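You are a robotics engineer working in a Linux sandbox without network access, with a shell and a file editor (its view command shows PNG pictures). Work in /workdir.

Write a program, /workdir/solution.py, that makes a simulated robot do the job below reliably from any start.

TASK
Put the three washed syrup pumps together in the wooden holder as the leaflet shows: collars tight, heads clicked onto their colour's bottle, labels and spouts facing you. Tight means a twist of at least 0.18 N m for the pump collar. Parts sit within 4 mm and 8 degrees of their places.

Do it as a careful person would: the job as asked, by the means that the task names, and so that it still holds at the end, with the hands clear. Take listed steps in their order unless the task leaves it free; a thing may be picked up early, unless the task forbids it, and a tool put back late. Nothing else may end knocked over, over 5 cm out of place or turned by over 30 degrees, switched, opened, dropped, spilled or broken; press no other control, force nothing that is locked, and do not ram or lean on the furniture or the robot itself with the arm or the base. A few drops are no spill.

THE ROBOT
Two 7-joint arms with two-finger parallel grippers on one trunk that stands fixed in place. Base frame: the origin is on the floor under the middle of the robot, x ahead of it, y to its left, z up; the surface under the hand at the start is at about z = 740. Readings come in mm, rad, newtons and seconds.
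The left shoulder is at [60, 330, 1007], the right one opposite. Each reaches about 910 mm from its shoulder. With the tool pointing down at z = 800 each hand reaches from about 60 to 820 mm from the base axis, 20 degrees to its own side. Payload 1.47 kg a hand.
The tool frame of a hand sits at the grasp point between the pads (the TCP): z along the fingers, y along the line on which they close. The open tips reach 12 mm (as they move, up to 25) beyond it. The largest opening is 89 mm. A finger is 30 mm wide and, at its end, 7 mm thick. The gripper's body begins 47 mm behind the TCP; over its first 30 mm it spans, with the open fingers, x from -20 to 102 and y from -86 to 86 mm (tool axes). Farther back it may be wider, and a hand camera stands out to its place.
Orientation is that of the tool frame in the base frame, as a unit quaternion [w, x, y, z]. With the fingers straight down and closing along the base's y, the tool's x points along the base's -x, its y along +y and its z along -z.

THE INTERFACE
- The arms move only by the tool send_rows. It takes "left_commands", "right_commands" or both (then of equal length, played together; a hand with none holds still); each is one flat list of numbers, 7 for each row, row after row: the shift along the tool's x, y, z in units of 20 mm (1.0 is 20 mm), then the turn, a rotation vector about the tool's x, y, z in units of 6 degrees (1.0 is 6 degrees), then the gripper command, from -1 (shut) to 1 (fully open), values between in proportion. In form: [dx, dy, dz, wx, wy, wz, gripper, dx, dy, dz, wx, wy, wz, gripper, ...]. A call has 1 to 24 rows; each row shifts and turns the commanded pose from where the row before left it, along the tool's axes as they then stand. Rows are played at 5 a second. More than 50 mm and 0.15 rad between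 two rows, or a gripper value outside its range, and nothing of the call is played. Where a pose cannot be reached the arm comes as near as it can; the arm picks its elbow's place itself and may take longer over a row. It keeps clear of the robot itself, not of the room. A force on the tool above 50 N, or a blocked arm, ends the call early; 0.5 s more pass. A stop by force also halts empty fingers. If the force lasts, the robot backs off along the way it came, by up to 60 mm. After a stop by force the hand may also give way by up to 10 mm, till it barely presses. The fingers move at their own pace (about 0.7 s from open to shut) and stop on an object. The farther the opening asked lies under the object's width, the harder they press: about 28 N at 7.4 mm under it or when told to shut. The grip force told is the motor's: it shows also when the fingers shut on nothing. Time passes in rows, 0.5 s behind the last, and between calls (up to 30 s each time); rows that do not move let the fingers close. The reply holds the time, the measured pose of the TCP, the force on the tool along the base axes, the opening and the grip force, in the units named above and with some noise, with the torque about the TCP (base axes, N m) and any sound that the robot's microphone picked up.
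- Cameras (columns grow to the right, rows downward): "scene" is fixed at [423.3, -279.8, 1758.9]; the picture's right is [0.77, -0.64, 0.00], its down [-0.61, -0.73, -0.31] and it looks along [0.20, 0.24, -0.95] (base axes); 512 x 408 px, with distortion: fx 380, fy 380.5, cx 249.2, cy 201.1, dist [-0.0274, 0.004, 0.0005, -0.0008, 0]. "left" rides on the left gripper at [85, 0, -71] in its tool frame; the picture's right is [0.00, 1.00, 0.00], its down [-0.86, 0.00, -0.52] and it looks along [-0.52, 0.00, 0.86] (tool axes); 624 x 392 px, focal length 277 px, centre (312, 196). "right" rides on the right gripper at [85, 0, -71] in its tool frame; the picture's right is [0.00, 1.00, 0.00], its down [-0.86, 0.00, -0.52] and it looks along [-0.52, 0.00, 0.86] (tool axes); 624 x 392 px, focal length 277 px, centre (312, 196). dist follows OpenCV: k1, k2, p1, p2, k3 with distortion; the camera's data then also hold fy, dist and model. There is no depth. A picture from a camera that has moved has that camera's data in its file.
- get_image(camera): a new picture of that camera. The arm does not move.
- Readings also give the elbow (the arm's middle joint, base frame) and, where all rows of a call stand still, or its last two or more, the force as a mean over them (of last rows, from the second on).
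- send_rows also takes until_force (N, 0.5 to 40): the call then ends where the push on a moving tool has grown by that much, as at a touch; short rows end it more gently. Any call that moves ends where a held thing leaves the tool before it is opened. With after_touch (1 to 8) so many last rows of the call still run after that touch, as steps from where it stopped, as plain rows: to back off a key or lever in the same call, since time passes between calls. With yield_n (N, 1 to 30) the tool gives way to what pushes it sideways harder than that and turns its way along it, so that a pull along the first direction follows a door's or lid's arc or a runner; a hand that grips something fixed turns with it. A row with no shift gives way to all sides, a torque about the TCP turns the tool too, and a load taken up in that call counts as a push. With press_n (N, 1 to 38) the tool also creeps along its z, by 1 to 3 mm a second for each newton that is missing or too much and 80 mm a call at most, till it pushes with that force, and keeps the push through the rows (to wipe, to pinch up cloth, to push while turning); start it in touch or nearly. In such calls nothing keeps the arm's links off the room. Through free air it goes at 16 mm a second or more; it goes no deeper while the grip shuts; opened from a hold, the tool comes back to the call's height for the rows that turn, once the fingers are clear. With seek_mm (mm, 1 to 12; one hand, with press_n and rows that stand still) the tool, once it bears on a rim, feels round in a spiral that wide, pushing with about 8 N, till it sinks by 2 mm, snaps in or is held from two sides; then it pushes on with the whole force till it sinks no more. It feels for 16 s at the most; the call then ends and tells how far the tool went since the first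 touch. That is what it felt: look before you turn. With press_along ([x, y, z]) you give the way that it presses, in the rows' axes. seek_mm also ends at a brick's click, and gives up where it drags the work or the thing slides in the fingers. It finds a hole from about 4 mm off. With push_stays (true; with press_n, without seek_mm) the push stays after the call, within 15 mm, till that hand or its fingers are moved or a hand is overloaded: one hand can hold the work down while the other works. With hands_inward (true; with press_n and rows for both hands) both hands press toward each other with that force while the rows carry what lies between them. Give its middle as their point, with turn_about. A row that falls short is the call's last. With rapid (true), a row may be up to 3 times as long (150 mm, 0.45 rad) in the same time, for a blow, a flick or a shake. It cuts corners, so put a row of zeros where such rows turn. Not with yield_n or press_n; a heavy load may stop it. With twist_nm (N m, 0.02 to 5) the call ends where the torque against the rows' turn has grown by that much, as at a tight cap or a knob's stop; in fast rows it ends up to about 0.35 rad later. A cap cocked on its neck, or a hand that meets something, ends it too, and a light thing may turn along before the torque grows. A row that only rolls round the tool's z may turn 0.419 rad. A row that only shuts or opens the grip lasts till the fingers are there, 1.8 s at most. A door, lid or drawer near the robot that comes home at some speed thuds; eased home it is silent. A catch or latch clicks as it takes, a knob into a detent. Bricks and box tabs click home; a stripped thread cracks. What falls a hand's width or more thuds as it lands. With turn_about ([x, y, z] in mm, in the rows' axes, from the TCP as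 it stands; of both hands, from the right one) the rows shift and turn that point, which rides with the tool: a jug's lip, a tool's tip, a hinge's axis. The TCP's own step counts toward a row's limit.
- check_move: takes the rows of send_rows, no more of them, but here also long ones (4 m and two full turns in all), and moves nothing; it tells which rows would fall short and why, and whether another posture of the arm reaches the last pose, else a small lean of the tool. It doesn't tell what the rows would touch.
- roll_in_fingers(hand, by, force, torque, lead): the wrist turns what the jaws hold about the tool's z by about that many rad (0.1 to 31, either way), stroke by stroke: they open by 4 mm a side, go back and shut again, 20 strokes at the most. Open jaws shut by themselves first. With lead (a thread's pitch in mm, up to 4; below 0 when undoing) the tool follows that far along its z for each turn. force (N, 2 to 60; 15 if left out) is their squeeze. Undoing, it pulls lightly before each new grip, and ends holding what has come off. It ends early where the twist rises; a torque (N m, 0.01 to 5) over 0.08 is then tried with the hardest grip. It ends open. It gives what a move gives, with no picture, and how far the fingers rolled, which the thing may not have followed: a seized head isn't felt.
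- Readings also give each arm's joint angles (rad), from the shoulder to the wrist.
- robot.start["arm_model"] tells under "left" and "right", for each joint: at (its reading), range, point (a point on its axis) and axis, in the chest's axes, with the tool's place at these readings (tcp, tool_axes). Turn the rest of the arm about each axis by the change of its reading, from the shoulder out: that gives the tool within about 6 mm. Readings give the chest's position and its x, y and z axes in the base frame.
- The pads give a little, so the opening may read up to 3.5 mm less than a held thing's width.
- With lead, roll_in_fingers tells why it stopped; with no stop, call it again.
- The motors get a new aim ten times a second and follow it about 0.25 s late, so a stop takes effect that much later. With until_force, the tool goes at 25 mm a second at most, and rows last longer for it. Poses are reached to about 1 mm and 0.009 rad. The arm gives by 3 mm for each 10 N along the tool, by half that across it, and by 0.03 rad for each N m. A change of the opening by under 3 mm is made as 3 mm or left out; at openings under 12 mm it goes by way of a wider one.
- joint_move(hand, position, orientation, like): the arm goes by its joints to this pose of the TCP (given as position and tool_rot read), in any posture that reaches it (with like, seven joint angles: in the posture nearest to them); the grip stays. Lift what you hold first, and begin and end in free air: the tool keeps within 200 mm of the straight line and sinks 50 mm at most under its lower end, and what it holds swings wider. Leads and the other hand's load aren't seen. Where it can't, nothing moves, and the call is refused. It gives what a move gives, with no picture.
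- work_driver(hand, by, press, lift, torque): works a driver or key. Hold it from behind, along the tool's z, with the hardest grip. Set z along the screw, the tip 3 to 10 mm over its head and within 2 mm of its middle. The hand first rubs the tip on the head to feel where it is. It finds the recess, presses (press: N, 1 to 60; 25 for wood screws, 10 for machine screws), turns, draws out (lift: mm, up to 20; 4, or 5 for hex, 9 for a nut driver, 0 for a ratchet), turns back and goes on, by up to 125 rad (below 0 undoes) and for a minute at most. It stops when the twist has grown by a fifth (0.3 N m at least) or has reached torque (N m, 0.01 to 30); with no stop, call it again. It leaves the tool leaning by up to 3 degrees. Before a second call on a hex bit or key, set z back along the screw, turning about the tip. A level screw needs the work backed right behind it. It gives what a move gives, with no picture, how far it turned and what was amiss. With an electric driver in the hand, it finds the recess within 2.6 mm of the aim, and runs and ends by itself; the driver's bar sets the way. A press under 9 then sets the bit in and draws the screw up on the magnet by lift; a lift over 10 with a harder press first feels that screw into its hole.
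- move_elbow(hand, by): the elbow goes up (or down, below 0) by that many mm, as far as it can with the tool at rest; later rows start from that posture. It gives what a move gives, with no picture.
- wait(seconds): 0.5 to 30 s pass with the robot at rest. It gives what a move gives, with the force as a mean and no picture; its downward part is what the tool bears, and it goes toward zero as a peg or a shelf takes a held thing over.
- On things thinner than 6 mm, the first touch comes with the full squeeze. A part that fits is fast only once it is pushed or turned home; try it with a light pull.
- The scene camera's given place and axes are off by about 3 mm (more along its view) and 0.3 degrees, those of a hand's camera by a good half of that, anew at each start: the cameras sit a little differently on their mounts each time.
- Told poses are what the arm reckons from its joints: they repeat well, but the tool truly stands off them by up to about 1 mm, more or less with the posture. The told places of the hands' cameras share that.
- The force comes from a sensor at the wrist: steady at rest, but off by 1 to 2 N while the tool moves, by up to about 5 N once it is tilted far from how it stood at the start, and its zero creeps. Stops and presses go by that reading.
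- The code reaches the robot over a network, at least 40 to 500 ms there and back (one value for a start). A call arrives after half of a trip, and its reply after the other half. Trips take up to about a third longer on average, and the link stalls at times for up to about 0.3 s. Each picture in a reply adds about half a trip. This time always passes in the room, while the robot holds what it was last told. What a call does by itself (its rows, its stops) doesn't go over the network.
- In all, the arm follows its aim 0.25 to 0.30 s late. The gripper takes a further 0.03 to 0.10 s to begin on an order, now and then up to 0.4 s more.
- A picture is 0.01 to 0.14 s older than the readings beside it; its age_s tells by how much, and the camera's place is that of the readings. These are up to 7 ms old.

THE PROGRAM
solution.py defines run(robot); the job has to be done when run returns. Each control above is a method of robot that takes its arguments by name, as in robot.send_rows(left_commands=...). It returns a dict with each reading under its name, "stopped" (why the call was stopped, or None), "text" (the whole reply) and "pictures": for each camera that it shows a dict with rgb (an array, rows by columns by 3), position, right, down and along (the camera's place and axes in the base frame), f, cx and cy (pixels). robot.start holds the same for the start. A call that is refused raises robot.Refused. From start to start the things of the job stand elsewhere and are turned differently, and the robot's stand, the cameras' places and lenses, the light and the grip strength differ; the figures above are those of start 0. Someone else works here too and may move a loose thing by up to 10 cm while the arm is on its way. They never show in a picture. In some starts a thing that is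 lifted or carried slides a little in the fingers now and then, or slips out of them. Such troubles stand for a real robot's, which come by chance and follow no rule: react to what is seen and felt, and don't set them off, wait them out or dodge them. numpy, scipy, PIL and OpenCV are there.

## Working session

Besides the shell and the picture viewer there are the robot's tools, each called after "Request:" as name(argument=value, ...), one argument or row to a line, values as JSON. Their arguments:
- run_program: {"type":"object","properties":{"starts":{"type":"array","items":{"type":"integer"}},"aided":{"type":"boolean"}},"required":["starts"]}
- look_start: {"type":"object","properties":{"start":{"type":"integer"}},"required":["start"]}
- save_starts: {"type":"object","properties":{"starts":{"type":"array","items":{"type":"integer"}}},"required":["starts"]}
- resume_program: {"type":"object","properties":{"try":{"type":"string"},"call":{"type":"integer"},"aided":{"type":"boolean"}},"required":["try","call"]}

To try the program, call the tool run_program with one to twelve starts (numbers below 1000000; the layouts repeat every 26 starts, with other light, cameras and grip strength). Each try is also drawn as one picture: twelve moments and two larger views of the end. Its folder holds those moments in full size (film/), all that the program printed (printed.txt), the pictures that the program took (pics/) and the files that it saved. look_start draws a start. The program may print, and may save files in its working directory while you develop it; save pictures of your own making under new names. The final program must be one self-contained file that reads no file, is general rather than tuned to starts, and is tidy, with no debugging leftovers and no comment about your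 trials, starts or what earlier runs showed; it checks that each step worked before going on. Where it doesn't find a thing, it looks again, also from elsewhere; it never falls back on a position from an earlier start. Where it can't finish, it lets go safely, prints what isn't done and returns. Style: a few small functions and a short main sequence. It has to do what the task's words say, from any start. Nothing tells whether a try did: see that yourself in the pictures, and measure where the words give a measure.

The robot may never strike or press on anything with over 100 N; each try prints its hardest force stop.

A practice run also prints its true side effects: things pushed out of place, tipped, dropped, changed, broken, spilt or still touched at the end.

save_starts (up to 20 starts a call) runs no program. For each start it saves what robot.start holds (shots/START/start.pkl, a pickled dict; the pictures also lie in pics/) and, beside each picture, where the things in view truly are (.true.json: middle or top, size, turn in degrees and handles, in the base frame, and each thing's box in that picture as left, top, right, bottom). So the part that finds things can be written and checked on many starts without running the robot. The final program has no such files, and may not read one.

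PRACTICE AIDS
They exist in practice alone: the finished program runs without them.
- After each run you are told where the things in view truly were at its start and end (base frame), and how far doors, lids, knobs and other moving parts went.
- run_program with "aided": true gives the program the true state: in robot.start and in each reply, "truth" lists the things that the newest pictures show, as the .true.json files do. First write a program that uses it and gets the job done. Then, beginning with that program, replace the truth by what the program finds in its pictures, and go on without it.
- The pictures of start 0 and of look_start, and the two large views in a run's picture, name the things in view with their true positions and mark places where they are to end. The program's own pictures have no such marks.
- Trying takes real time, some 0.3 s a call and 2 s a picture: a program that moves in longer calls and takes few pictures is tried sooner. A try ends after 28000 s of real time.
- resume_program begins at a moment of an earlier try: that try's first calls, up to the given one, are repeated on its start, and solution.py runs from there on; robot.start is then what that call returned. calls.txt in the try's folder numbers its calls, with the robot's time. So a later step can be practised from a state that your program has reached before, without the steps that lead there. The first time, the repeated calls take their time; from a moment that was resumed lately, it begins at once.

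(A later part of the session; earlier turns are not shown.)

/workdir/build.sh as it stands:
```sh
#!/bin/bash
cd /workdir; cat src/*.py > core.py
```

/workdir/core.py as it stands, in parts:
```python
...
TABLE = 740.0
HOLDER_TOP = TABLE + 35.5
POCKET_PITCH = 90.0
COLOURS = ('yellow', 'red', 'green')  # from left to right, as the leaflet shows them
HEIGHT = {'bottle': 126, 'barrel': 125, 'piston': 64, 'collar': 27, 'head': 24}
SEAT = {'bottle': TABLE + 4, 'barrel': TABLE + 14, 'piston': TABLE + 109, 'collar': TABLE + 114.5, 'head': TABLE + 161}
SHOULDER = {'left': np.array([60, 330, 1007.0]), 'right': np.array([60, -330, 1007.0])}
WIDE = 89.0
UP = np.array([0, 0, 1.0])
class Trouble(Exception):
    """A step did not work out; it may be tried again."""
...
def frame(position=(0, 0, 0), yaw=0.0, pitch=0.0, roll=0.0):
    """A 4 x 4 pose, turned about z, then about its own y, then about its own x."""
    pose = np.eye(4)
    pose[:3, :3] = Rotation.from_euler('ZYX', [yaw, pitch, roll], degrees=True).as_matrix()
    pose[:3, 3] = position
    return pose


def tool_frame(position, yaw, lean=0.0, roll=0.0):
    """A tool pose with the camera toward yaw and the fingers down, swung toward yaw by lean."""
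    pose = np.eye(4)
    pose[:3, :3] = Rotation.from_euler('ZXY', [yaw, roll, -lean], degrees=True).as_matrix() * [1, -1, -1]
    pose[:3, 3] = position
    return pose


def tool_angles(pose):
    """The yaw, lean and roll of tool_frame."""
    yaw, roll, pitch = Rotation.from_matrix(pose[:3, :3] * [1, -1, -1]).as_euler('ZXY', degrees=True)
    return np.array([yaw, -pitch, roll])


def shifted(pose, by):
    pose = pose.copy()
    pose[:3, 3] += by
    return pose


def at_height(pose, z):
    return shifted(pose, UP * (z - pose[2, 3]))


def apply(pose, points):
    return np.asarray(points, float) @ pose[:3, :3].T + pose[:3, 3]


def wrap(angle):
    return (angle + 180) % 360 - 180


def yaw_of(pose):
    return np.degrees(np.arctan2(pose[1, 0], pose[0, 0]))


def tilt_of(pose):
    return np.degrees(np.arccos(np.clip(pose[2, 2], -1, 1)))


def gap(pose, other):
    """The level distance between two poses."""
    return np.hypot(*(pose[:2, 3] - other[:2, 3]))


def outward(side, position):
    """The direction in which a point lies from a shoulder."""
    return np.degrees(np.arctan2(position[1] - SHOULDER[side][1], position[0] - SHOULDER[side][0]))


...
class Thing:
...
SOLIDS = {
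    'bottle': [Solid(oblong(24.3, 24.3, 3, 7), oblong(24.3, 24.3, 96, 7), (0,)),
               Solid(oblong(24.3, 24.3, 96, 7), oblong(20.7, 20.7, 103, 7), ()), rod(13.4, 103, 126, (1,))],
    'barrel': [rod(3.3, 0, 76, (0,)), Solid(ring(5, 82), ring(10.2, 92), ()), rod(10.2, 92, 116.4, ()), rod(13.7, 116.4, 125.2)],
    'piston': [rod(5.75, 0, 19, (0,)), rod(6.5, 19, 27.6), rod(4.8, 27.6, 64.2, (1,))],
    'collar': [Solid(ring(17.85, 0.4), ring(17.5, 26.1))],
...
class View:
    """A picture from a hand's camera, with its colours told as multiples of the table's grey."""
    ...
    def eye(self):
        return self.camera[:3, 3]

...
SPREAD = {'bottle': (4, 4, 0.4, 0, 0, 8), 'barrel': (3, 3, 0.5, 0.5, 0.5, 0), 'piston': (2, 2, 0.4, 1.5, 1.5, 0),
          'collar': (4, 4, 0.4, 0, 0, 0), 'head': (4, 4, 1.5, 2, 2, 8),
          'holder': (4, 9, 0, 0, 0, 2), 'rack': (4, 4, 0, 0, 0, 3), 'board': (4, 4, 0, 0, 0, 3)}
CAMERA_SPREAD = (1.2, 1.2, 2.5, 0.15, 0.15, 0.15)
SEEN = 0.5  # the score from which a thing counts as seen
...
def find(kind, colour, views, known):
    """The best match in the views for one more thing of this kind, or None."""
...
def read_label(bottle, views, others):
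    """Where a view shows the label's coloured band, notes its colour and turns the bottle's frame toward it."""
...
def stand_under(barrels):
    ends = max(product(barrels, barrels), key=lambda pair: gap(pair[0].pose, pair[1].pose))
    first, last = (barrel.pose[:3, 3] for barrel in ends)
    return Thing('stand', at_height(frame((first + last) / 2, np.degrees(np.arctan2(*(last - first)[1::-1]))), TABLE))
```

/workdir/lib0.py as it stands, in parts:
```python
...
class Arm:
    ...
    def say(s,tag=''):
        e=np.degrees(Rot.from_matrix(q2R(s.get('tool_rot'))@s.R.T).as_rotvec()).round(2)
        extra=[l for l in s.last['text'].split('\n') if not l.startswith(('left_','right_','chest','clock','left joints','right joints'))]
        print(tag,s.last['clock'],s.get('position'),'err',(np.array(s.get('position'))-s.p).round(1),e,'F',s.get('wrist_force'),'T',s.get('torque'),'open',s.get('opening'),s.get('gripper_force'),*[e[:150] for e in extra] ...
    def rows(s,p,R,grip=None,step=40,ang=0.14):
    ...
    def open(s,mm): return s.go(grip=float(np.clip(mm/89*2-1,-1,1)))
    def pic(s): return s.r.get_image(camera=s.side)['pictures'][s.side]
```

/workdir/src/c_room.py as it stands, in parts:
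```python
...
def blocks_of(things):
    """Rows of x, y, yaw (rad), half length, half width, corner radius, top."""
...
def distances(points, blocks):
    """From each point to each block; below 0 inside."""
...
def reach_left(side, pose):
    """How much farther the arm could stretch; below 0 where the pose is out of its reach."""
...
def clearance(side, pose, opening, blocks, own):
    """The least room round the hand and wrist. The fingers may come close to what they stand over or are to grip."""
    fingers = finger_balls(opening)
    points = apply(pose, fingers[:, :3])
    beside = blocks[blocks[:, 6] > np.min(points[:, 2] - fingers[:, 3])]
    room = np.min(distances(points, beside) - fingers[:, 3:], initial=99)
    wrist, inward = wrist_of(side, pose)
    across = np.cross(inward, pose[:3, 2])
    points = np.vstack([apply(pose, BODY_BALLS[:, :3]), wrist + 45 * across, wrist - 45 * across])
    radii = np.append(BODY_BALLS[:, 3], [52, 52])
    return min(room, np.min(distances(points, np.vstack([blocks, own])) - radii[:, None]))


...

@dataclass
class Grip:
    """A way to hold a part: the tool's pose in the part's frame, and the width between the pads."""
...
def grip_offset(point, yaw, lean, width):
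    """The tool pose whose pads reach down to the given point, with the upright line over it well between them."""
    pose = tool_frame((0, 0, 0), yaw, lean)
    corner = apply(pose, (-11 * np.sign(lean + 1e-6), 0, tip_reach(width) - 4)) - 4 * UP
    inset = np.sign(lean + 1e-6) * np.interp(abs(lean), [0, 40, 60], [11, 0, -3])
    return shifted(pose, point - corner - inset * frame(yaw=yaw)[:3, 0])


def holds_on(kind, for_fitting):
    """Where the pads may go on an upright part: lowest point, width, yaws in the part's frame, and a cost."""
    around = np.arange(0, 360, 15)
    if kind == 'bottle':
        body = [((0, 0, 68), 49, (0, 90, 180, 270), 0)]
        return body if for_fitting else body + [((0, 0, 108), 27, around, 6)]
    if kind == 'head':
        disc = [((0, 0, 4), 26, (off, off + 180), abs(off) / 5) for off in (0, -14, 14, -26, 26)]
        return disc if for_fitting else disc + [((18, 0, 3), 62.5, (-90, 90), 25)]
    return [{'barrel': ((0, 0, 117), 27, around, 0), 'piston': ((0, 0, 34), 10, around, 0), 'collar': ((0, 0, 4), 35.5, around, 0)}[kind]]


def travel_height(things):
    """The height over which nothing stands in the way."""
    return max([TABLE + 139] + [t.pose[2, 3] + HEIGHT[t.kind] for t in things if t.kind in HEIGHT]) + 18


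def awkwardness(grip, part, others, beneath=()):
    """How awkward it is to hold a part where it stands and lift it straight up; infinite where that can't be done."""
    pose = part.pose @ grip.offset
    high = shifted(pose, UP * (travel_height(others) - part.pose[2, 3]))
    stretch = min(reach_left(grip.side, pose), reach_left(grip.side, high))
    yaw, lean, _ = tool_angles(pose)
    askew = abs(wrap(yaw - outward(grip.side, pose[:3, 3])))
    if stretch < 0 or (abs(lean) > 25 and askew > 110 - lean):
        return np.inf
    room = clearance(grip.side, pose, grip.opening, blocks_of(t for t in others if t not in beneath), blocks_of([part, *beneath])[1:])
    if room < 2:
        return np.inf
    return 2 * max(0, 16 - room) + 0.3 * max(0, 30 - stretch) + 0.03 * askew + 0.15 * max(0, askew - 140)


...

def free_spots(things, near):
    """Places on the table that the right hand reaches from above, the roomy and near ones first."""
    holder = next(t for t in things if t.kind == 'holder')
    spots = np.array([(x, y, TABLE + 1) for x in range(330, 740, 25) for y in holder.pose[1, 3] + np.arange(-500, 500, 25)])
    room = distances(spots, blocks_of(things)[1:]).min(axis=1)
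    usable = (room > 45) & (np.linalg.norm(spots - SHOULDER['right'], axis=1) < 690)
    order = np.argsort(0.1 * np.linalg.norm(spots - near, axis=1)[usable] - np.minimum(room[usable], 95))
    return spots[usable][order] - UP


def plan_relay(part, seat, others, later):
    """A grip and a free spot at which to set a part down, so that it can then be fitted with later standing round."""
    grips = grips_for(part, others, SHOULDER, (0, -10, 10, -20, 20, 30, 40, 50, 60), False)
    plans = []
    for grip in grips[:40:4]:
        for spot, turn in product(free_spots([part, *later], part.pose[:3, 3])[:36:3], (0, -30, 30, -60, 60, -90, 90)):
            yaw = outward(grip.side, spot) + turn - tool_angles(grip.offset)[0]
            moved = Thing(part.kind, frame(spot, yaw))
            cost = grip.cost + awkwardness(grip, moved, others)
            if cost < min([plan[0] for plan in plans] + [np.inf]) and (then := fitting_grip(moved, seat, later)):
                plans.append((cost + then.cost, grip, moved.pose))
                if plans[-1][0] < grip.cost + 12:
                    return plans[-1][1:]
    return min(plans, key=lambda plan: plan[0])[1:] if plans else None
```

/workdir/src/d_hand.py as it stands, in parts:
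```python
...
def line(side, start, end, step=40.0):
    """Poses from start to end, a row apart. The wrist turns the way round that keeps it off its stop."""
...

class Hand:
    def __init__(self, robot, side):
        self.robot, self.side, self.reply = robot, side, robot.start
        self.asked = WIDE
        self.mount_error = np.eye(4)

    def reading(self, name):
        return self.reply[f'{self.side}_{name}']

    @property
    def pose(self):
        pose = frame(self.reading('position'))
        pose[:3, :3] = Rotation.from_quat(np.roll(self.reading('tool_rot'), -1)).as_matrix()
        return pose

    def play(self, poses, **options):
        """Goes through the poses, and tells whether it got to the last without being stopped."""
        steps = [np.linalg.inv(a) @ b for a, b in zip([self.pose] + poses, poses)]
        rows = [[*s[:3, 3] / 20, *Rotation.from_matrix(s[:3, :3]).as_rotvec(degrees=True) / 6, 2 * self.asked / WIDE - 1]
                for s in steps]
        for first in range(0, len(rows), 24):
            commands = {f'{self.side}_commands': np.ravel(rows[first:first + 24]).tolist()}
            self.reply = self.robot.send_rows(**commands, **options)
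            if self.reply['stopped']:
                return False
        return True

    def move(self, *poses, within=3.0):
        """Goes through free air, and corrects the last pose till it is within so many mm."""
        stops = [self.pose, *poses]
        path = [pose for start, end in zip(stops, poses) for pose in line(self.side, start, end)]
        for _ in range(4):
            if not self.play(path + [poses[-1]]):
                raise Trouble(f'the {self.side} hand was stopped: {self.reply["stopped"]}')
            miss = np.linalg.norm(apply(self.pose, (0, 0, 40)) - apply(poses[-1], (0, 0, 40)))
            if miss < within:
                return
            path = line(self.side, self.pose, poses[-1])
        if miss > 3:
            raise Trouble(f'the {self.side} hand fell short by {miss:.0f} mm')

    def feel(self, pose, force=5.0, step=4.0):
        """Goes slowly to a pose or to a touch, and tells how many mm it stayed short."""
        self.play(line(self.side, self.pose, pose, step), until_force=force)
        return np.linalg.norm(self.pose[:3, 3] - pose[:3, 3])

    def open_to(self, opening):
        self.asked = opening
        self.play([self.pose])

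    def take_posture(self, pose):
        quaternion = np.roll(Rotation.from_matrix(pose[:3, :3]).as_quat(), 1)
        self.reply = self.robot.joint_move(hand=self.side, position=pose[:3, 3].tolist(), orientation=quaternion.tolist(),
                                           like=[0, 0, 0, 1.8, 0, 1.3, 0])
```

```bash
cd /workdir; python - <<'E'
s=open('src/c_room.py').read()
i=s.index('def awkwardness');j=s.index('def free_spots')
s=s[:i]+'''class Site:
    """A part standing among the other things."""

    def __init__(self, part, others):
        stack = [t for t in others if t.kind in HEIGHT and gap(t.pose, part.pose) < 8]
        self.part, self.rise = part, travel_height(others) - part.pose[2, 3]
        self.blocks, self.own = blocks_of(t for t in others if t not in stack), blocks_of([part, *stack])[1:]

    def awkwardness(self, grip, turn=0):
        """What it costs to hold the part here and lift it straight up; infinite where that can't be done."""
        pose = self.part.pose @ frame(yaw=turn) @ grip.offset
        stretch = min(reach_left(grip.side, pose), reach_left(grip.side, shifted(pose, UP * self.rise)))
        yaw, lean, _ = tool_angles(pose)
        askew = abs(wrap(yaw - outward(grip.side, pose[:3, 3])))
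        if stretch < 0 or (abs(lean) > 25 and askew > 110 - lean):
            return np.inf
        room = clearance(grip.side, pose, grip.opening, self.blocks, self.own)
        if room < 2:
            return np.inf
        return 2 * max(0, 16 - room) + 0.3 * max(0, 30 - stretch) + 0.03 * askew + 0.15 * max(0, askew - 140)

    def best_turn(self, grip):
        """The least cost of a grip here, and the turn of the part that gives it. Only round parts may be turned."""
        turns = (0,) if self.part.kind in ('bottle', 'head') else range(0, 360, 20)
        return min((self.awkwardness(grip, turn), turn) for turn in turns)

    def grips(self, for_fitting):
        """The grips with which the part can be lifted, the best first."""
        sides, leans = SHOULDER, (0, -10, 10, -20, 20, 30, 40, 50, 60)
        if for_fitting:
            sides, leans = ['right'], (0, -10, 10, 20, 30) if self.part.kind in ('barrel', 'piston') else (0,)
        grips = []
        for side, lean, (point, width, yaws, cost) in product(sides, leans, holds_on(self.part.kind, for_fitting)):
            for yaw, (spare, narrow) in product(yaws, ((20, 0), (11, 8))):
                grip = Grip(side, grip_offset(point, yaw, lean, width), width, min(width + spare, WIDE))
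                grip.cost = self.awkwardness(grip) + cost + narrow + 0.3 * abs(lean)
                grips.append(grip)
        return sorted((grip for grip in grips if grip.cost < np.inf), key=lambda grip: grip.cost)


def fitting_grip(part, seat, others):
    """The best grip of the right hand that takes a part from where it stands to its seat, or None."""
    grips, there = Site(part, others).grips(True)[:16], Site(Thing(part.kind, seat), others)
    for grip in grips:
        grip.cost += there.best_turn(grip)[0]
    return min((grip for grip in grips if grip.cost < np.inf), key=lambda grip: grip.cost, default=None)


'''+s[j:]
i=s.index('def plan_relay')
s=s[:i]+'''def plan_set_down(part, grip, seat, others, later):
    """The cost and pose of a free spot at which a part so held can be set down, to be fitted from there later on."""
    best = (np.inf, None)
    for spot, turn in product(free_spots([part, *later], part.pose[:3, 3])[:36:3], (0, -30, 30, -60, 60, -90, 90)):
        moved = Thing(part.kind, frame(spot, outward(grip.side, spot) + turn - tool_angles(grip.offset)[0]))
        cost = Site(moved, others).awkwardness(grip)
        if cost < best[0] and (then := fitting_grip(moved, seat, later)) and cost + then.cost < best[0]:
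            best = (cost + then.cost, moved.pose)
            if best[0] < 15:
                break
    return best


def plan_relay(part, seat, others, later):
    """A grip for a part, and the pose in which to set it down."""
    for grip in Site(part, others).grips(False)[:40:4]:
        cost, pose = plan_set_down(part, grip, seat, others, later)
        if cost < HANDY:
            return grip, pose
    raise Trouble(f'there is no way to take the {part.kind}')
'''
s=s.replace("    return min(room, np.min(distances(points, np.vstack([blocks, own])) - radii[:, None]))","    to_own = np.min(distances(points, own) - radii[:, None])\n    return min(room, np.min(distances(points, blocks) - radii[:, None]), 4 * to_own)")
s=s.replace("((0, 0, 68), 49,","((0, 0, 70), 49,")
s=s.replace("@dataclass\nclass Grip:","HANDY = 25  # the cost up to which a part is fitted from where it stands\n\n\n@dataclass\nclass Grip:")
open('src/c_room.py','w').write(s)
s=open('src/d_hand.py').read()
i=s.index('class Hand')
s=s[:i]+'''class Hand:
    def __init__(self, robot, side):
        self.robot, self.side, self.reply = robot, side, robot.start
        self.asked, self.mount_error = WIDE, np.eye(4)
        self.part = self.grip = None

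    def reading(self, name):
        return self.reply[f'{self.side}_{name}']

    @property
    def pose(self):
        pose = frame(self.reading('position'))
        pose[:3, :3] = Rotation.from_quat(np.roll(self.reading('tool_rot'), -1)).as_matrix()
        return pose

    def play(self, poses, **options):
        """Goes through the poses, and tells whether it got to the last without being stopped."""
        steps = [np.linalg.inv(a) @ b for a, b in zip([self.pose] + poses, poses)]
        rows = [[*s[:3, 3] / 20, *Rotation.from_matrix(s[:3, :3]).as_rotvec(degrees=True) / 6, 2 * self.asked / WIDE - 1]
                for s in steps]
        for first in range(0, len(rows), 24):
            commands = {f'{self.side}_commands': np.ravel(rows[first:first + 24]).tolist()}
            self.reply = self.robot.send_rows(**commands, **options)
            self.follow_part()
            if self.reply['stopped']:
                return False
        return True

    def follow_part(self):
        if self.part:
            self.part.pose = self.pose @ np.linalg.inv(self.grip.offset)
            if self.reading('opening') < self.grip.width - 5:
                kind, self.part = self.part.kind, None
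                raise Trouble(f'the {kind} slipped out of the fingers')

    def move(self, *poses, within=3.0):
        """Goes through free air, and corrects the last pose till it is within so many mm."""
        path = [pose for start, end in zip([self.pose, *poses], poses) for pose in line(self.side, start, end)]
        for _ in range(4):
            if not self.play(path + [poses[-1]]):
                raise Trouble(f'the {self.side} hand was stopped: {self.reply["stopped"]}')
            miss = np.linalg.norm(apply(self.pose, (0, 0, 40)) - apply(poses[-1], (0, 0, 40)))
            if miss < within:
                return
            path = line(self.side, self.pose, poses[-1])
        if miss > 3:
            raise Trouble(f'the {self.side} hand fell short by {miss:.0f} mm')

    def feel(self, pose, force=5.0, step=3.0):
        """Goes slowly to a pose or to a touch, and tells how many mm it stayed above that pose."""
        self.play(line(self.side, self.pose, pose, step), until_force=force)
        return self.pose[2, 3] - pose[2, 3]

    def rise(self, by):
        self.play(line(self.side, self.pose, shifted(self.pose, UP * by), 15))

    def open_to(self, opening):
        self.asked = opening
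        self.play([self.pose])

    def let_go(self):
        self.part = None
        self.open_to(self.grip.opening)

    def take_posture(self, pose):
        quaternion = np.roll(Rotation.from_matrix(pose[:3, :3]).as_quat(), 1)
        self.reply = self.robot.joint_move(hand=self.side, position=pose[:3, 3].tolist(), orientation=quaternion.tolist(),
                                           like=[0, 0, 0, 1.8, 0, 1.3, 0])

    def look(self):
        picture = self.robot.get_image(camera=self.side)['pictures'][self.side]
        return View(picture, self.pose, self.reading('opening'), self.mount_error)

    def lowest(self, pose):
        """The height of the lowest point of the fingers, or of what they hold, with the tool at this pose."""
        points = apply(pose, list(product((-15, 15), (-50, 50), (25,))))
        if self.part:
            corners = np.vstack([solid.corners for solid in SOLIDS[self.part.kind]])
            points = np.vstack([points, apply(pose @ np.linalg.inv(self.grip.offset), corners)])
        return points[:, 2].min()
'''
open('src/d_hand.py','w').write(s)
E
cat > src/g_bench.py <<'E'


# ---------------------------------------------------------------- the table and what stands on it

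PARK = {'left': tool_frame((300, 500, 1080), 35), 'right': tool_frame((300, -500, 1080), -35)}
LOOKOUTS = {'left': [(400, 290), (560, 350), (700, 290), (700, 50), (560, 110), (400, 50)],
            'right': [(400, -440), (560, -500), (700, -440), (700, -190), (560, -250), (400, -190)]}


class Bench:
    def __init__(self, robot):
        self.hands = {side: Hand(robot, side) for side in SHOULDER}
        self.right = self.hands['right']
        self.things, self.holder = [], None
        self.pumps = {colour: [] for colour in COLOURS}

    def others(self, thing):
        return [other for other in self.things if other is not thing]

    def loose(self, kind):
        return [t for t in self.things if t.kind == kind and not any(t in pump for pump in self.pumps.values())]

    def seat(self, kind, colour):
        """Where a part belongs, with its label or spout toward the robot."""
        pocket = self.holder.pose @ frame((0, POCKET_PITCH * (1 - COLOURS.index(colour)), 0), yaw=180)
        return at_height(pocket, SEAT[kind])

    def travel(self, hand, goal):
        """Brings a hand over a pose, high enough to pass over everything, with the other hand out of its way."""
        for other in self.hands.values():
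            if other is not hand and gap(other.pose, PARK[other.side]) > 30:
                self.cross(other, PARK[other.side])
        self.cross(hand, goal)

    def cross(self, hand, goal):
        top = max(travel_height(self.others(hand.part)), 0)
        start, end = (shifted(pose, UP * max(0, top - hand.lowest(pose))) for pose in (hand.pose, goal))
        between = []
        if min(reach_left(hand.side, pose) for pose in line(hand.side, start, end)) < -1:
            hub = SHOULDER[hand.side] + 400 * frame(yaw=outward(hand.side, start[:3, 3] / 2 + end[:3, 3] / 2))[:3, 0]
            between = [shifted(pose, (hub - pose[:3, 3]) * [1, 1, 0]) for pose in (start, end)]
        hand.move(start, *between, end)

    def look_down(self, side, spots):
        views = []
        for x, y in spots:
            self.travel(self.hands[side], tool_frame((x, y, 1000), 0, 31))
            views.append(self.hands[side].look())
        return views

    def survey(self):
        """Finds the holder, corrects both cameras by it, and finds everything else."""
        for hand in self.hands.values():
            hand.take_posture(PARK[hand.side])
        left, right = (self.look_down(side, LOOKOUTS[side]) for side in ('left', 'right'))
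        self.holder = self.add('holder', None, left + right)
        self.things.append(Thing('leaflet', self.holder.pose @ frame((255, 0, 0))))
        close = []
        for yaw in (-100, 0, 90, 170):
            self.travel(self.right, tool_frame(self.holder.pose[:3, 3], yaw))
            close.append(self.right.look())
        self.right.mount_error = fit(self.holder, close, [], (2, 3, 0, 0, 0, 0.5), camera_spread=CAMERA_SPREAD)
        for view in right:
            view.camera = view.camera @ self.right.mount_error
        self.hands['left'].mount_error = fit(self.holder, left, [], np.zeros(6), camera_spread=CAMERA_SPREAD)
        views = left + right
        self.things.append(stand_under([self.add('barrel', None, views) for _ in COLOURS]))
        for kind in ['bottle'] * 3 + ['rack', 'board'] + ['piston'] * 3 + ['collar'] * 3:
            self.add(kind, None, views)
        for colour in COLOURS:
            self.add('head', colour, views)
        for bottle in self.loose('bottle'):
            read_label(bottle, views + close, self.others(bottle))

    def add(self, kind, colour, views):
        thing = find(kind, colour, views, self.things)
        if thing is None:
            raise Trouble(f'a {kind} is not to be seen')
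        self.things.append(thing)
        return thing

    def see_again(self, part, views):
        """Corrects a standing part's pose by fresh views."""
        seen = Thing(part.kind, part.pose, part.colour)
        fit(seen, views, self.others(part), SPREAD[part.kind])
        if seen.score < SEEN:
            raise Trouble(f'the {part.kind} is not where it was')
        part.pose = seen.pose

    def take(self, part, grip):
        """Looks at a part from high up and from close by, grips it and lifts it clear."""
        hand = self.hands[grip.side]
        hand.asked, hand.grip = WIDE, grip
        self.travel(hand, part.pose @ grip.offset)
        views = [hand.look()]
        self.see_again(part, views)
        above = UP * (part.pose[2, 3] + HEIGHT[part.kind] + 10 - hand.lowest(part.pose @ grip.offset))
        hand.asked = grip.opening
        if hand.pose[2, 3] > shifted(part.pose @ grip.offset, above)[2, 3] + 15:
            hand.move(shifted(part.pose @ grip.offset, above))
            self.see_again(part, views + [hand.look()])
        hand.move(shifted(part.pose @ grip.offset, above), within=0.6)
        if hand.feel(part.pose @ grip.offset, step=5) > 3:
            raise Trouble(f'the fingers met something on their way to the {part.kind}')
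        hand.open_to(0)
        if abs(hand.reading('opening') - grip.width) > 4:
            raise Trouble(f'the fingers missed the {part.kind}')
        hand.part = part
        grip.offset = np.linalg.inv(part.pose) @ hand.pose
        hand.rise(30)

    def see_held(self, hand, view):
        """Corrects the grip by how the held part shows, since it may have slid or swung in the fingers."""
        part = hand.part
        centred = shifted(part.pose, -hand.pose[:3, 1] * (hand.pose[:3, 1] @ (apply(part.pose, (0, 0, 0)) - hand.pose[:3, 3])))
        seen = Thing(part.kind, centred, part.colour)
        fit(seen, [view], [], (1.5, 0.3, 4, 0.4, 2.5, 3 if part.kind == 'head' else 0.3), pivot=hand.pose @ frame((0, 0, 12)))
        if seen.score > SEEN:
            part.pose, hand.grip.offset = seen.pose, np.linalg.inv(seen.pose) @ hand.pose

    def set_down(self, hand, pose):
        self.travel(hand, pose @ hand.grip.offset)
        self.see_held(hand, hand.look())
        goal = pose @ hand.grip.offset
        hand.move(shifted(goal, UP * 18))
        hand.feel(shifted(goal, UP * -4), force=4)
        part = hand.part
        hand.let_go()
        part.pose = at_height(part.pose, pose[2, 3])
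E
cat > src/h_task.py <<'E'


# ---------------------------------------------------------------- the steps of the leaflet

# For each part: the height of its foot when it comes level with what takes it, and when it is let go.
ENTRY = {'bottle': HOLDER_TOP, 'barrel': TABLE + 130, 'piston': TABLE + 139, 'collar': TABLE + 149, 'head': TABLE + 173}
RELEASE = {'bottle': SEAT['bottle'], 'barrel': SEAT['barrel'] + 5, 'piston': SEAT['piston'] + 3, 'collar': TABLE + 123.5, 'head': TABLE + 169}
FEEL_ROUND = [(0, 0), (0, 0), (0.9, 0), (-0.9, 0), (0, 0.9), (0, -0.9), (1.3, 1.3), (-1.3, -1.3), (1.3, -1.3), (-1.3, 1.3)]


def top_of(part):
    return apply(part.pose, (0, 0, HEIGHT[part.kind]))


def look_at_seat(bench, pose):
    """A view of a pump from a little behind the pose in which the hand is to work on it."""
    hand, back = bench.right, -frame(yaw=tool_angles(pose)[0])[:3, 0]
    high = shifted(pose, UP * (travel_height(bench.others(hand.part)) - hand.lowest(pose)))
    steps = [step for step in (35, 20, 0) if step == 0 or reach_left('right', shifted(high, step * back)) > 3]
    bench.travel(hand, shifted(pose, steps[0] * back))
    return hand.look()


def see_in_pump(bench, part, view):
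    seen = Thing(part.kind, part.pose, part.colour)
    spread = {'piston': (1, 1, 0.4, 2, 2, 0), 'bottle': (1, 1, 0.4, 0.3, 0.3, 1)}.get(part.kind, (1.2, 1.2, 0.4, 0.5, 0.5, 0))
    fit(seen, [view], bench.others(part), spread)
    if seen.score > SEEN:
        part.pose = seen.pose


def insert(bench, colour):
    """Brings the held part over its seat and feels it in."""
    hand, part, pump = bench.right, bench.right.part, bench.pumps[colour]
    seat = bench.seat(part.kind, colour)
    seat = seat @ frame(yaw=Site(Thing(part.kind, seat), bench.others(part)).best_turn(hand.grip)[1])
    for attempt, offset in enumerate(FEEL_ROUND):
        if attempt < 2:
            view = look_at_seat(bench, seat @ hand.grip.offset)
            bench.see_held(hand, view)
            if pump:
                see_in_pump(bench, pump[min(len(pump), 3) - 1], view)
        mouth = top_of(pump[min(len(pump), 3) - 1]) if pump else seat[:3, 3]
        over = shifted(seat, (mouth - seat[:3, 3]) * [1, 1, 0] + (*offset, 0))
        if attempt < 2:
            bench.travel(hand, over @ hand.grip.offset)
        hand.move(at_height(over, ENTRY[part.kind] + 4) @ hand.grip.offset, within=0.3)
        if hand.feel(at_height(over, ENTRY[part.kind] - 4) @ hand.grip.offset, step=2) > 2:
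            hand.rise(6)
            continue
        if part.kind == 'collar':
            over = shifted(over, (top_of(pump[1]) - over[:3, 3]) * [1, 1, 0])
            hand.feel(at_height(over, ENTRY['collar'] - 6) @ hand.grip.offset, step=2)
        if hand.feel(at_height(over, RELEASE[part.kind]) @ hand.grip.offset, step=3) < 3:
            return
        hand.rise(ENTRY[part.kind] + 4 - part.pose[2, 3])
    raise Trouble(f'the {part.kind} would not go in')


def tighten(bench, colour):
    hand, axis = bench.right, top_of(bench.pumps[colour][1])
    hand.move(tool_frame((*axis[:2], TABLE + 152), tool_angles(hand.pose)[0]), within=0.4)
    for _ in range(3):
        hand.reply = hand.robot.roll_in_fingers(hand='right', by=25, force=15, torque=0.27, lead=2.7)
        hand.asked = hand.reading('opening')
        if 'rose to the torque' in hand.reply['text']:
            return
    raise Trouble('the collar does not come tight')


def click_on(bench):
    hand = bench.right
    for _ in range(16):
        hand.play([shifted(hand.pose, UP * -1.5)])
        if 'snap' in hand.reply['text']:
            return
        if hand.reading('wrist_force')[2] > 44:
            break
    raise Trouble('the head does not click')


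def inspect(bench, part):
    view = look_at_seat(bench, bench.right.pose)
    seen = Thing(part.kind, at_height(part.pose, SEAT[part.kind]), part.colour)
    fit(seen, [view], bench.others(part), (1.5, 1.5, 3, 2, 2, 3))
    part.pose = seen.pose


def find_label(bench, bottle):
    """Looks at a bottle's faces in turn, as far as the right hand reaches them."""
    for yaw in yaw_of(bottle.pose) + np.arange(0, 360, 90):
        pose = tool_frame((*bottle.pose[:2, 3], travel_height(bench.things) + 25), yaw)
        if bottle.colour is None and reach_left('right', pose) > 0:
            bench.right.asked = WIDE
            bench.travel(bench.right, pose)
            views = [bench.right.look()]
            bench.see_again(bottle, views)
            read_label(bottle, views, bench.others(bottle))


def relay(bench, part, seat, later):
    grip, pose = plan_relay(part, seat, bench.others(part), later)
    bench.take(part, grip)
    bench.set_down(bench.hands[grip.side], pose)


def mount(bench, part, colour):
    for _ in range(3):
        if part.kind == 'bottle':
            find_label(bench, part)
            colour = part.colour
        seat = bench.seat(part.kind, colour or 'red')
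        grip = fitting_grip(part, seat, bench.others(part))
        if colour and grip and (grip.cost < HANDY or part.kind in ('barrel', 'piston')):
            break
        relay(bench, part, seat, bench.others(part))
    bench.take(part, grip)
    insert(bench, colour)
    if part.kind == 'head':
        click_on(bench)
    bench.right.let_go()
    if part.kind == 'collar':
        tighten(bench, colour)
    inspect(bench, part)
    bench.pumps[colour].append(part)


def ease_of(bench, part):
    grips = Site(part, bench.others(part)).grips(False)
    return grips[0].cost if grips else np.inf


def run(robot):
    bench = Bench(robot)
    bench.survey()
    for kind in HEIGHT:
        while parts := bench.loose(kind):
            part = min(parts, key=lambda part: ease_of(bench, part))
            colour = part.colour or next(colour for colour, pump in bench.pumps.items() if all(t.kind != kind for t in pump))
            mount(bench, part, colour)
    bench.travel(bench.right, PARK['right'])
E
./build.sh
cat > dev.py <<'E'
"""Development wrapper: logs what core does."""
import sys,os,time,pickle,traceback,re
sys.path.insert(0,'/workdir')
import numpy as np,core
np.set_printoptions(precision=1,suppress=True,linewidth=200)
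def install(robot):
    log=open('log.txt','w');state={'n':0,'clock':0,'k':0}
    def say(*a): print(f"[{state['n']} {state['clock']:.0f}s]",*a,file=log,flush=True)
    class R:
        start=robot.start;Refused=robot.Refused
        def __getattr__(s,name):
            f=getattr(robot,name)
            def call(**kw):
                state['n']+=1;r=f(**kw);state['clock']=r.get('clock',state['clock'])
                extra=[l for l in r['text'].split('\n') if l and not re.match(r'(left|right)[_ ](position|tool_rot|wrist_force|torque|opening|gripper_force|joint|elbow)|chest|clock',l)]
                if name!='get_image' and (extra or r.get('stopped')): say('   !',name,r.get('stopped'),' | '.join(e[:200] for e in extra))
                return r
            return call
    def short(x):
        if isinstance(x,core.Thing): return f'{x.kind}:{x.colour}@{x.pose[:3,3]}'
        if isinstance(x,core.Grip): return f'grip({x.side},w{x.width},o{x.opening},c{x.cost:.0f})'
        if isinstance(x,core.Hand): return x.side
        if isinstance(x,np.ndarray): return str(x[:3,3]) if x.shape==(4,4) else str(x)
        if isinstance(x,(str,int,float)): return str(x)
        return ''
    def trace(owner,name):
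        f=getattr(owner,name,None)
        if f is None: return
        def g(*a,**k):
            say(name,*filter(None,map(short,a)))
            try: return f(*a,**k)
            except core.Trouble as e:
                if not getattr(e,'told',0): say('TROUBLE',e);e.told=1
                raise
        setattr(owner,name,g)
    for n in ('mount','relay','insert','tighten','click_on','inspect','recover','find_label','finish'): trace(core,n)
    for n in ('take','set_down','survey','seek','find_again'): trace(core.Bench,n)
    fit0=core.fit
    def fit(thing,views,others,spread,pivot=None,**k):
        p0=thing.pose.copy();r=fit0(thing,views,others,spread,pivot,**k);caller=sys._getframe(1).f_code.co_name
        if caller!='find':
            B=np.eye(3) if pivot is None else pivot[:3,:3];c=(0,0,core.HEIGHT.get(thing.kind,0))
            d=B.T@(core.apply(thing.pose,c)-core.apply(p0,c));rv=B.T@core.Rotation.from_matrix(thing.pose[:3,:3]@p0[:3,:3].T).as_rotvec(degrees=True)
            state['k']+=1
            say(f'  fit#{state["k"]} {caller} {thing.kind} {thing.score:.2f} top',core.apply(thing.pose,c),'d',d,'r',rv,f'tilt {core.tilt_of(thing.pose):.1f} yaw {core.yaw_of(thing.pose):.0f}',*(['cam',r[:3,3]] if k else []))
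            pickle.dump(dict(caller=caller,kind=thing.kind,colour=thing.colour,before=p0,after=thing.pose,score=thing.score,spread=spread,pivot=pivot,others=[(o.kind,o.pose) for o in others],views=[(v.n,v.side,v.camera,v.tool,v.opening) for v in views]),open(f'fit{state["k"]:03d}.pkl','wb'))
        return r
    core.fit=fit
    look0=core.Hand.look
    def look(h):
        v=look0(h);v.n=state['n'];v.side=h.side;v.opening=h.reading('opening');return v
    core.Hand.look=look
    feel0=core.Hand.feel
    def feel(h,pose,*a,**k):
        r=feel0(h,pose,*a,**k);say('  feel',pose[:3,3],'err',h.pose[:3,3]-pose[:3,3],'F',np.array(h.reading('wrist_force')),'op',h.reading('opening'),core.tool_angles(h.pose).round());return r
    core.Hand.feel=feel
    open0=core.Hand.open_to
    def open_to(h,o):
        open0(h,o);say('  open',round(o,1),'->',h.reading('opening'),h.pose[:3,3],'F',np.array(h.reading('wrist_force')))
    core.Hand.open_to=open_to
    play0=core.Hand.play
    def play(h,poses,**k):
        r=play0(h,poses,**k)
        if sys._getframe(1).f_code.co_name=='click_on': say('  press',h.pose[:3,3],'F',np.array(h.reading('wrist_force')))
        return r
    core.Hand.play=play
    return R(),say
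def run(robot):
    r,say=install(robot);t0=time.time()
    try: core.run(r)
    except Exception as e:
        say(traceback.format_exc());print('EXC',repr(e))
    say('END real',round(time.time()-t0))
E
cat > solution.py <<'E'
import sys
sys.path.insert(0,'/workdir')
from dev import run
E
```

```text
(no output)
```

Request:
run_program(
  starts=[302],
)

```text
start 302: the program ran to its end; ended at 756 s after 395 calls; force stops 0; side effects: sy collar is still touched; picture: runs/015_start302/film.png
truly, at the start (base frame, mm): vanilla pump bottle middle [748.0, -126.0, 803.0], turned 59.0 degrees; pump barrel middle [737.0, -304.0, 816.0], turned -103.0 degrees; pump piston middle [624.0, -392.0, 776.0], turned -96.0 degrees; cherry pump bottle middle [631.0, -59.0, 803.0], turned -166.0 degrees; pump barrel middle [726.0, -353.0, 816.0], turned -103.0 degrees; pump piston middle [619.0, -441.0, 776.0], turned -96.0 degrees; mint pump bottle middle [410.0, -176.0, 803.0], turned -165.0 degrees; pump barrel middle [715.0, -402.0, 816.0], turned -103.0 degrees; pump piston middle [614.0, -491.0, 776.0], turned -96.0 degrees; pump collar middle [742.0, 266.0, 753.0], turned 120.0 degrees; yellow pump head middle [643.0, -147.0, 752.0], turned 133.0 degrees; pump collar middle [446.0, 216.0, 753.0], turned -3.0 degrees; red pump head middle [658.0, 48.0, 752.0], turned -134.0 degrees; pump collar middle [410.0, 61.0, 753.0], turned 7.0 degrees; green pump head middle [754.0, 38.0, 752.0], turned 80.0 degrees; peg board middle [530.0, 80.0, 756.0], turned -90.0 degrees
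truly, at the end (base frame, mm): vanilla pump bottle middle [550.0, -110.0, 807.0], turned -88.0 degrees; pump piston middle [550.0, -289.0, 881.0], turned -20.0 degrees; cherry pump bottle middle [550.0, -200.0, 807.0], turned -89.0 degrees; pump piston middle [550.0, -199.0, 881.0], turned -28.0 degrees; mint pump bottle middle [550.0, -290.0, 807.0], turned -91.0 degrees; pump barrel middle [549.0, -290.0, 816.0], turned -81.0 degrees; pump piston middle [550.0, -110.0, 881.0], turned -23.0 degrees; pump collar middle [554.0, -287.0, 905.0], turned 61.0 degrees; yellow pump head middle [643.0, -147.0, 752.0], turned 133.0 degrees; pump collar middle [550.0, -110.0, 868.0], turned -52.0 degrees; red pump head middle [658.0, 48.0, 752.0], turned -134.0 degrees; pump collar middle [550.0, -200.0, 868.0], turned -21.0 degrees; green pump head middle [754.0, 38.0, 752.0], turned 80.0 degrees; drying stand middle [726.0, -353.0, 805.0], turned -103.0 degrees; piston holder middle [619.0, -441.0, 752.0], turned -96.0 degrees; leaflet middle [919.0, -200.0, 973.0], turned -90.0 degrees
EXC Trouble('the collar would not go in')
```

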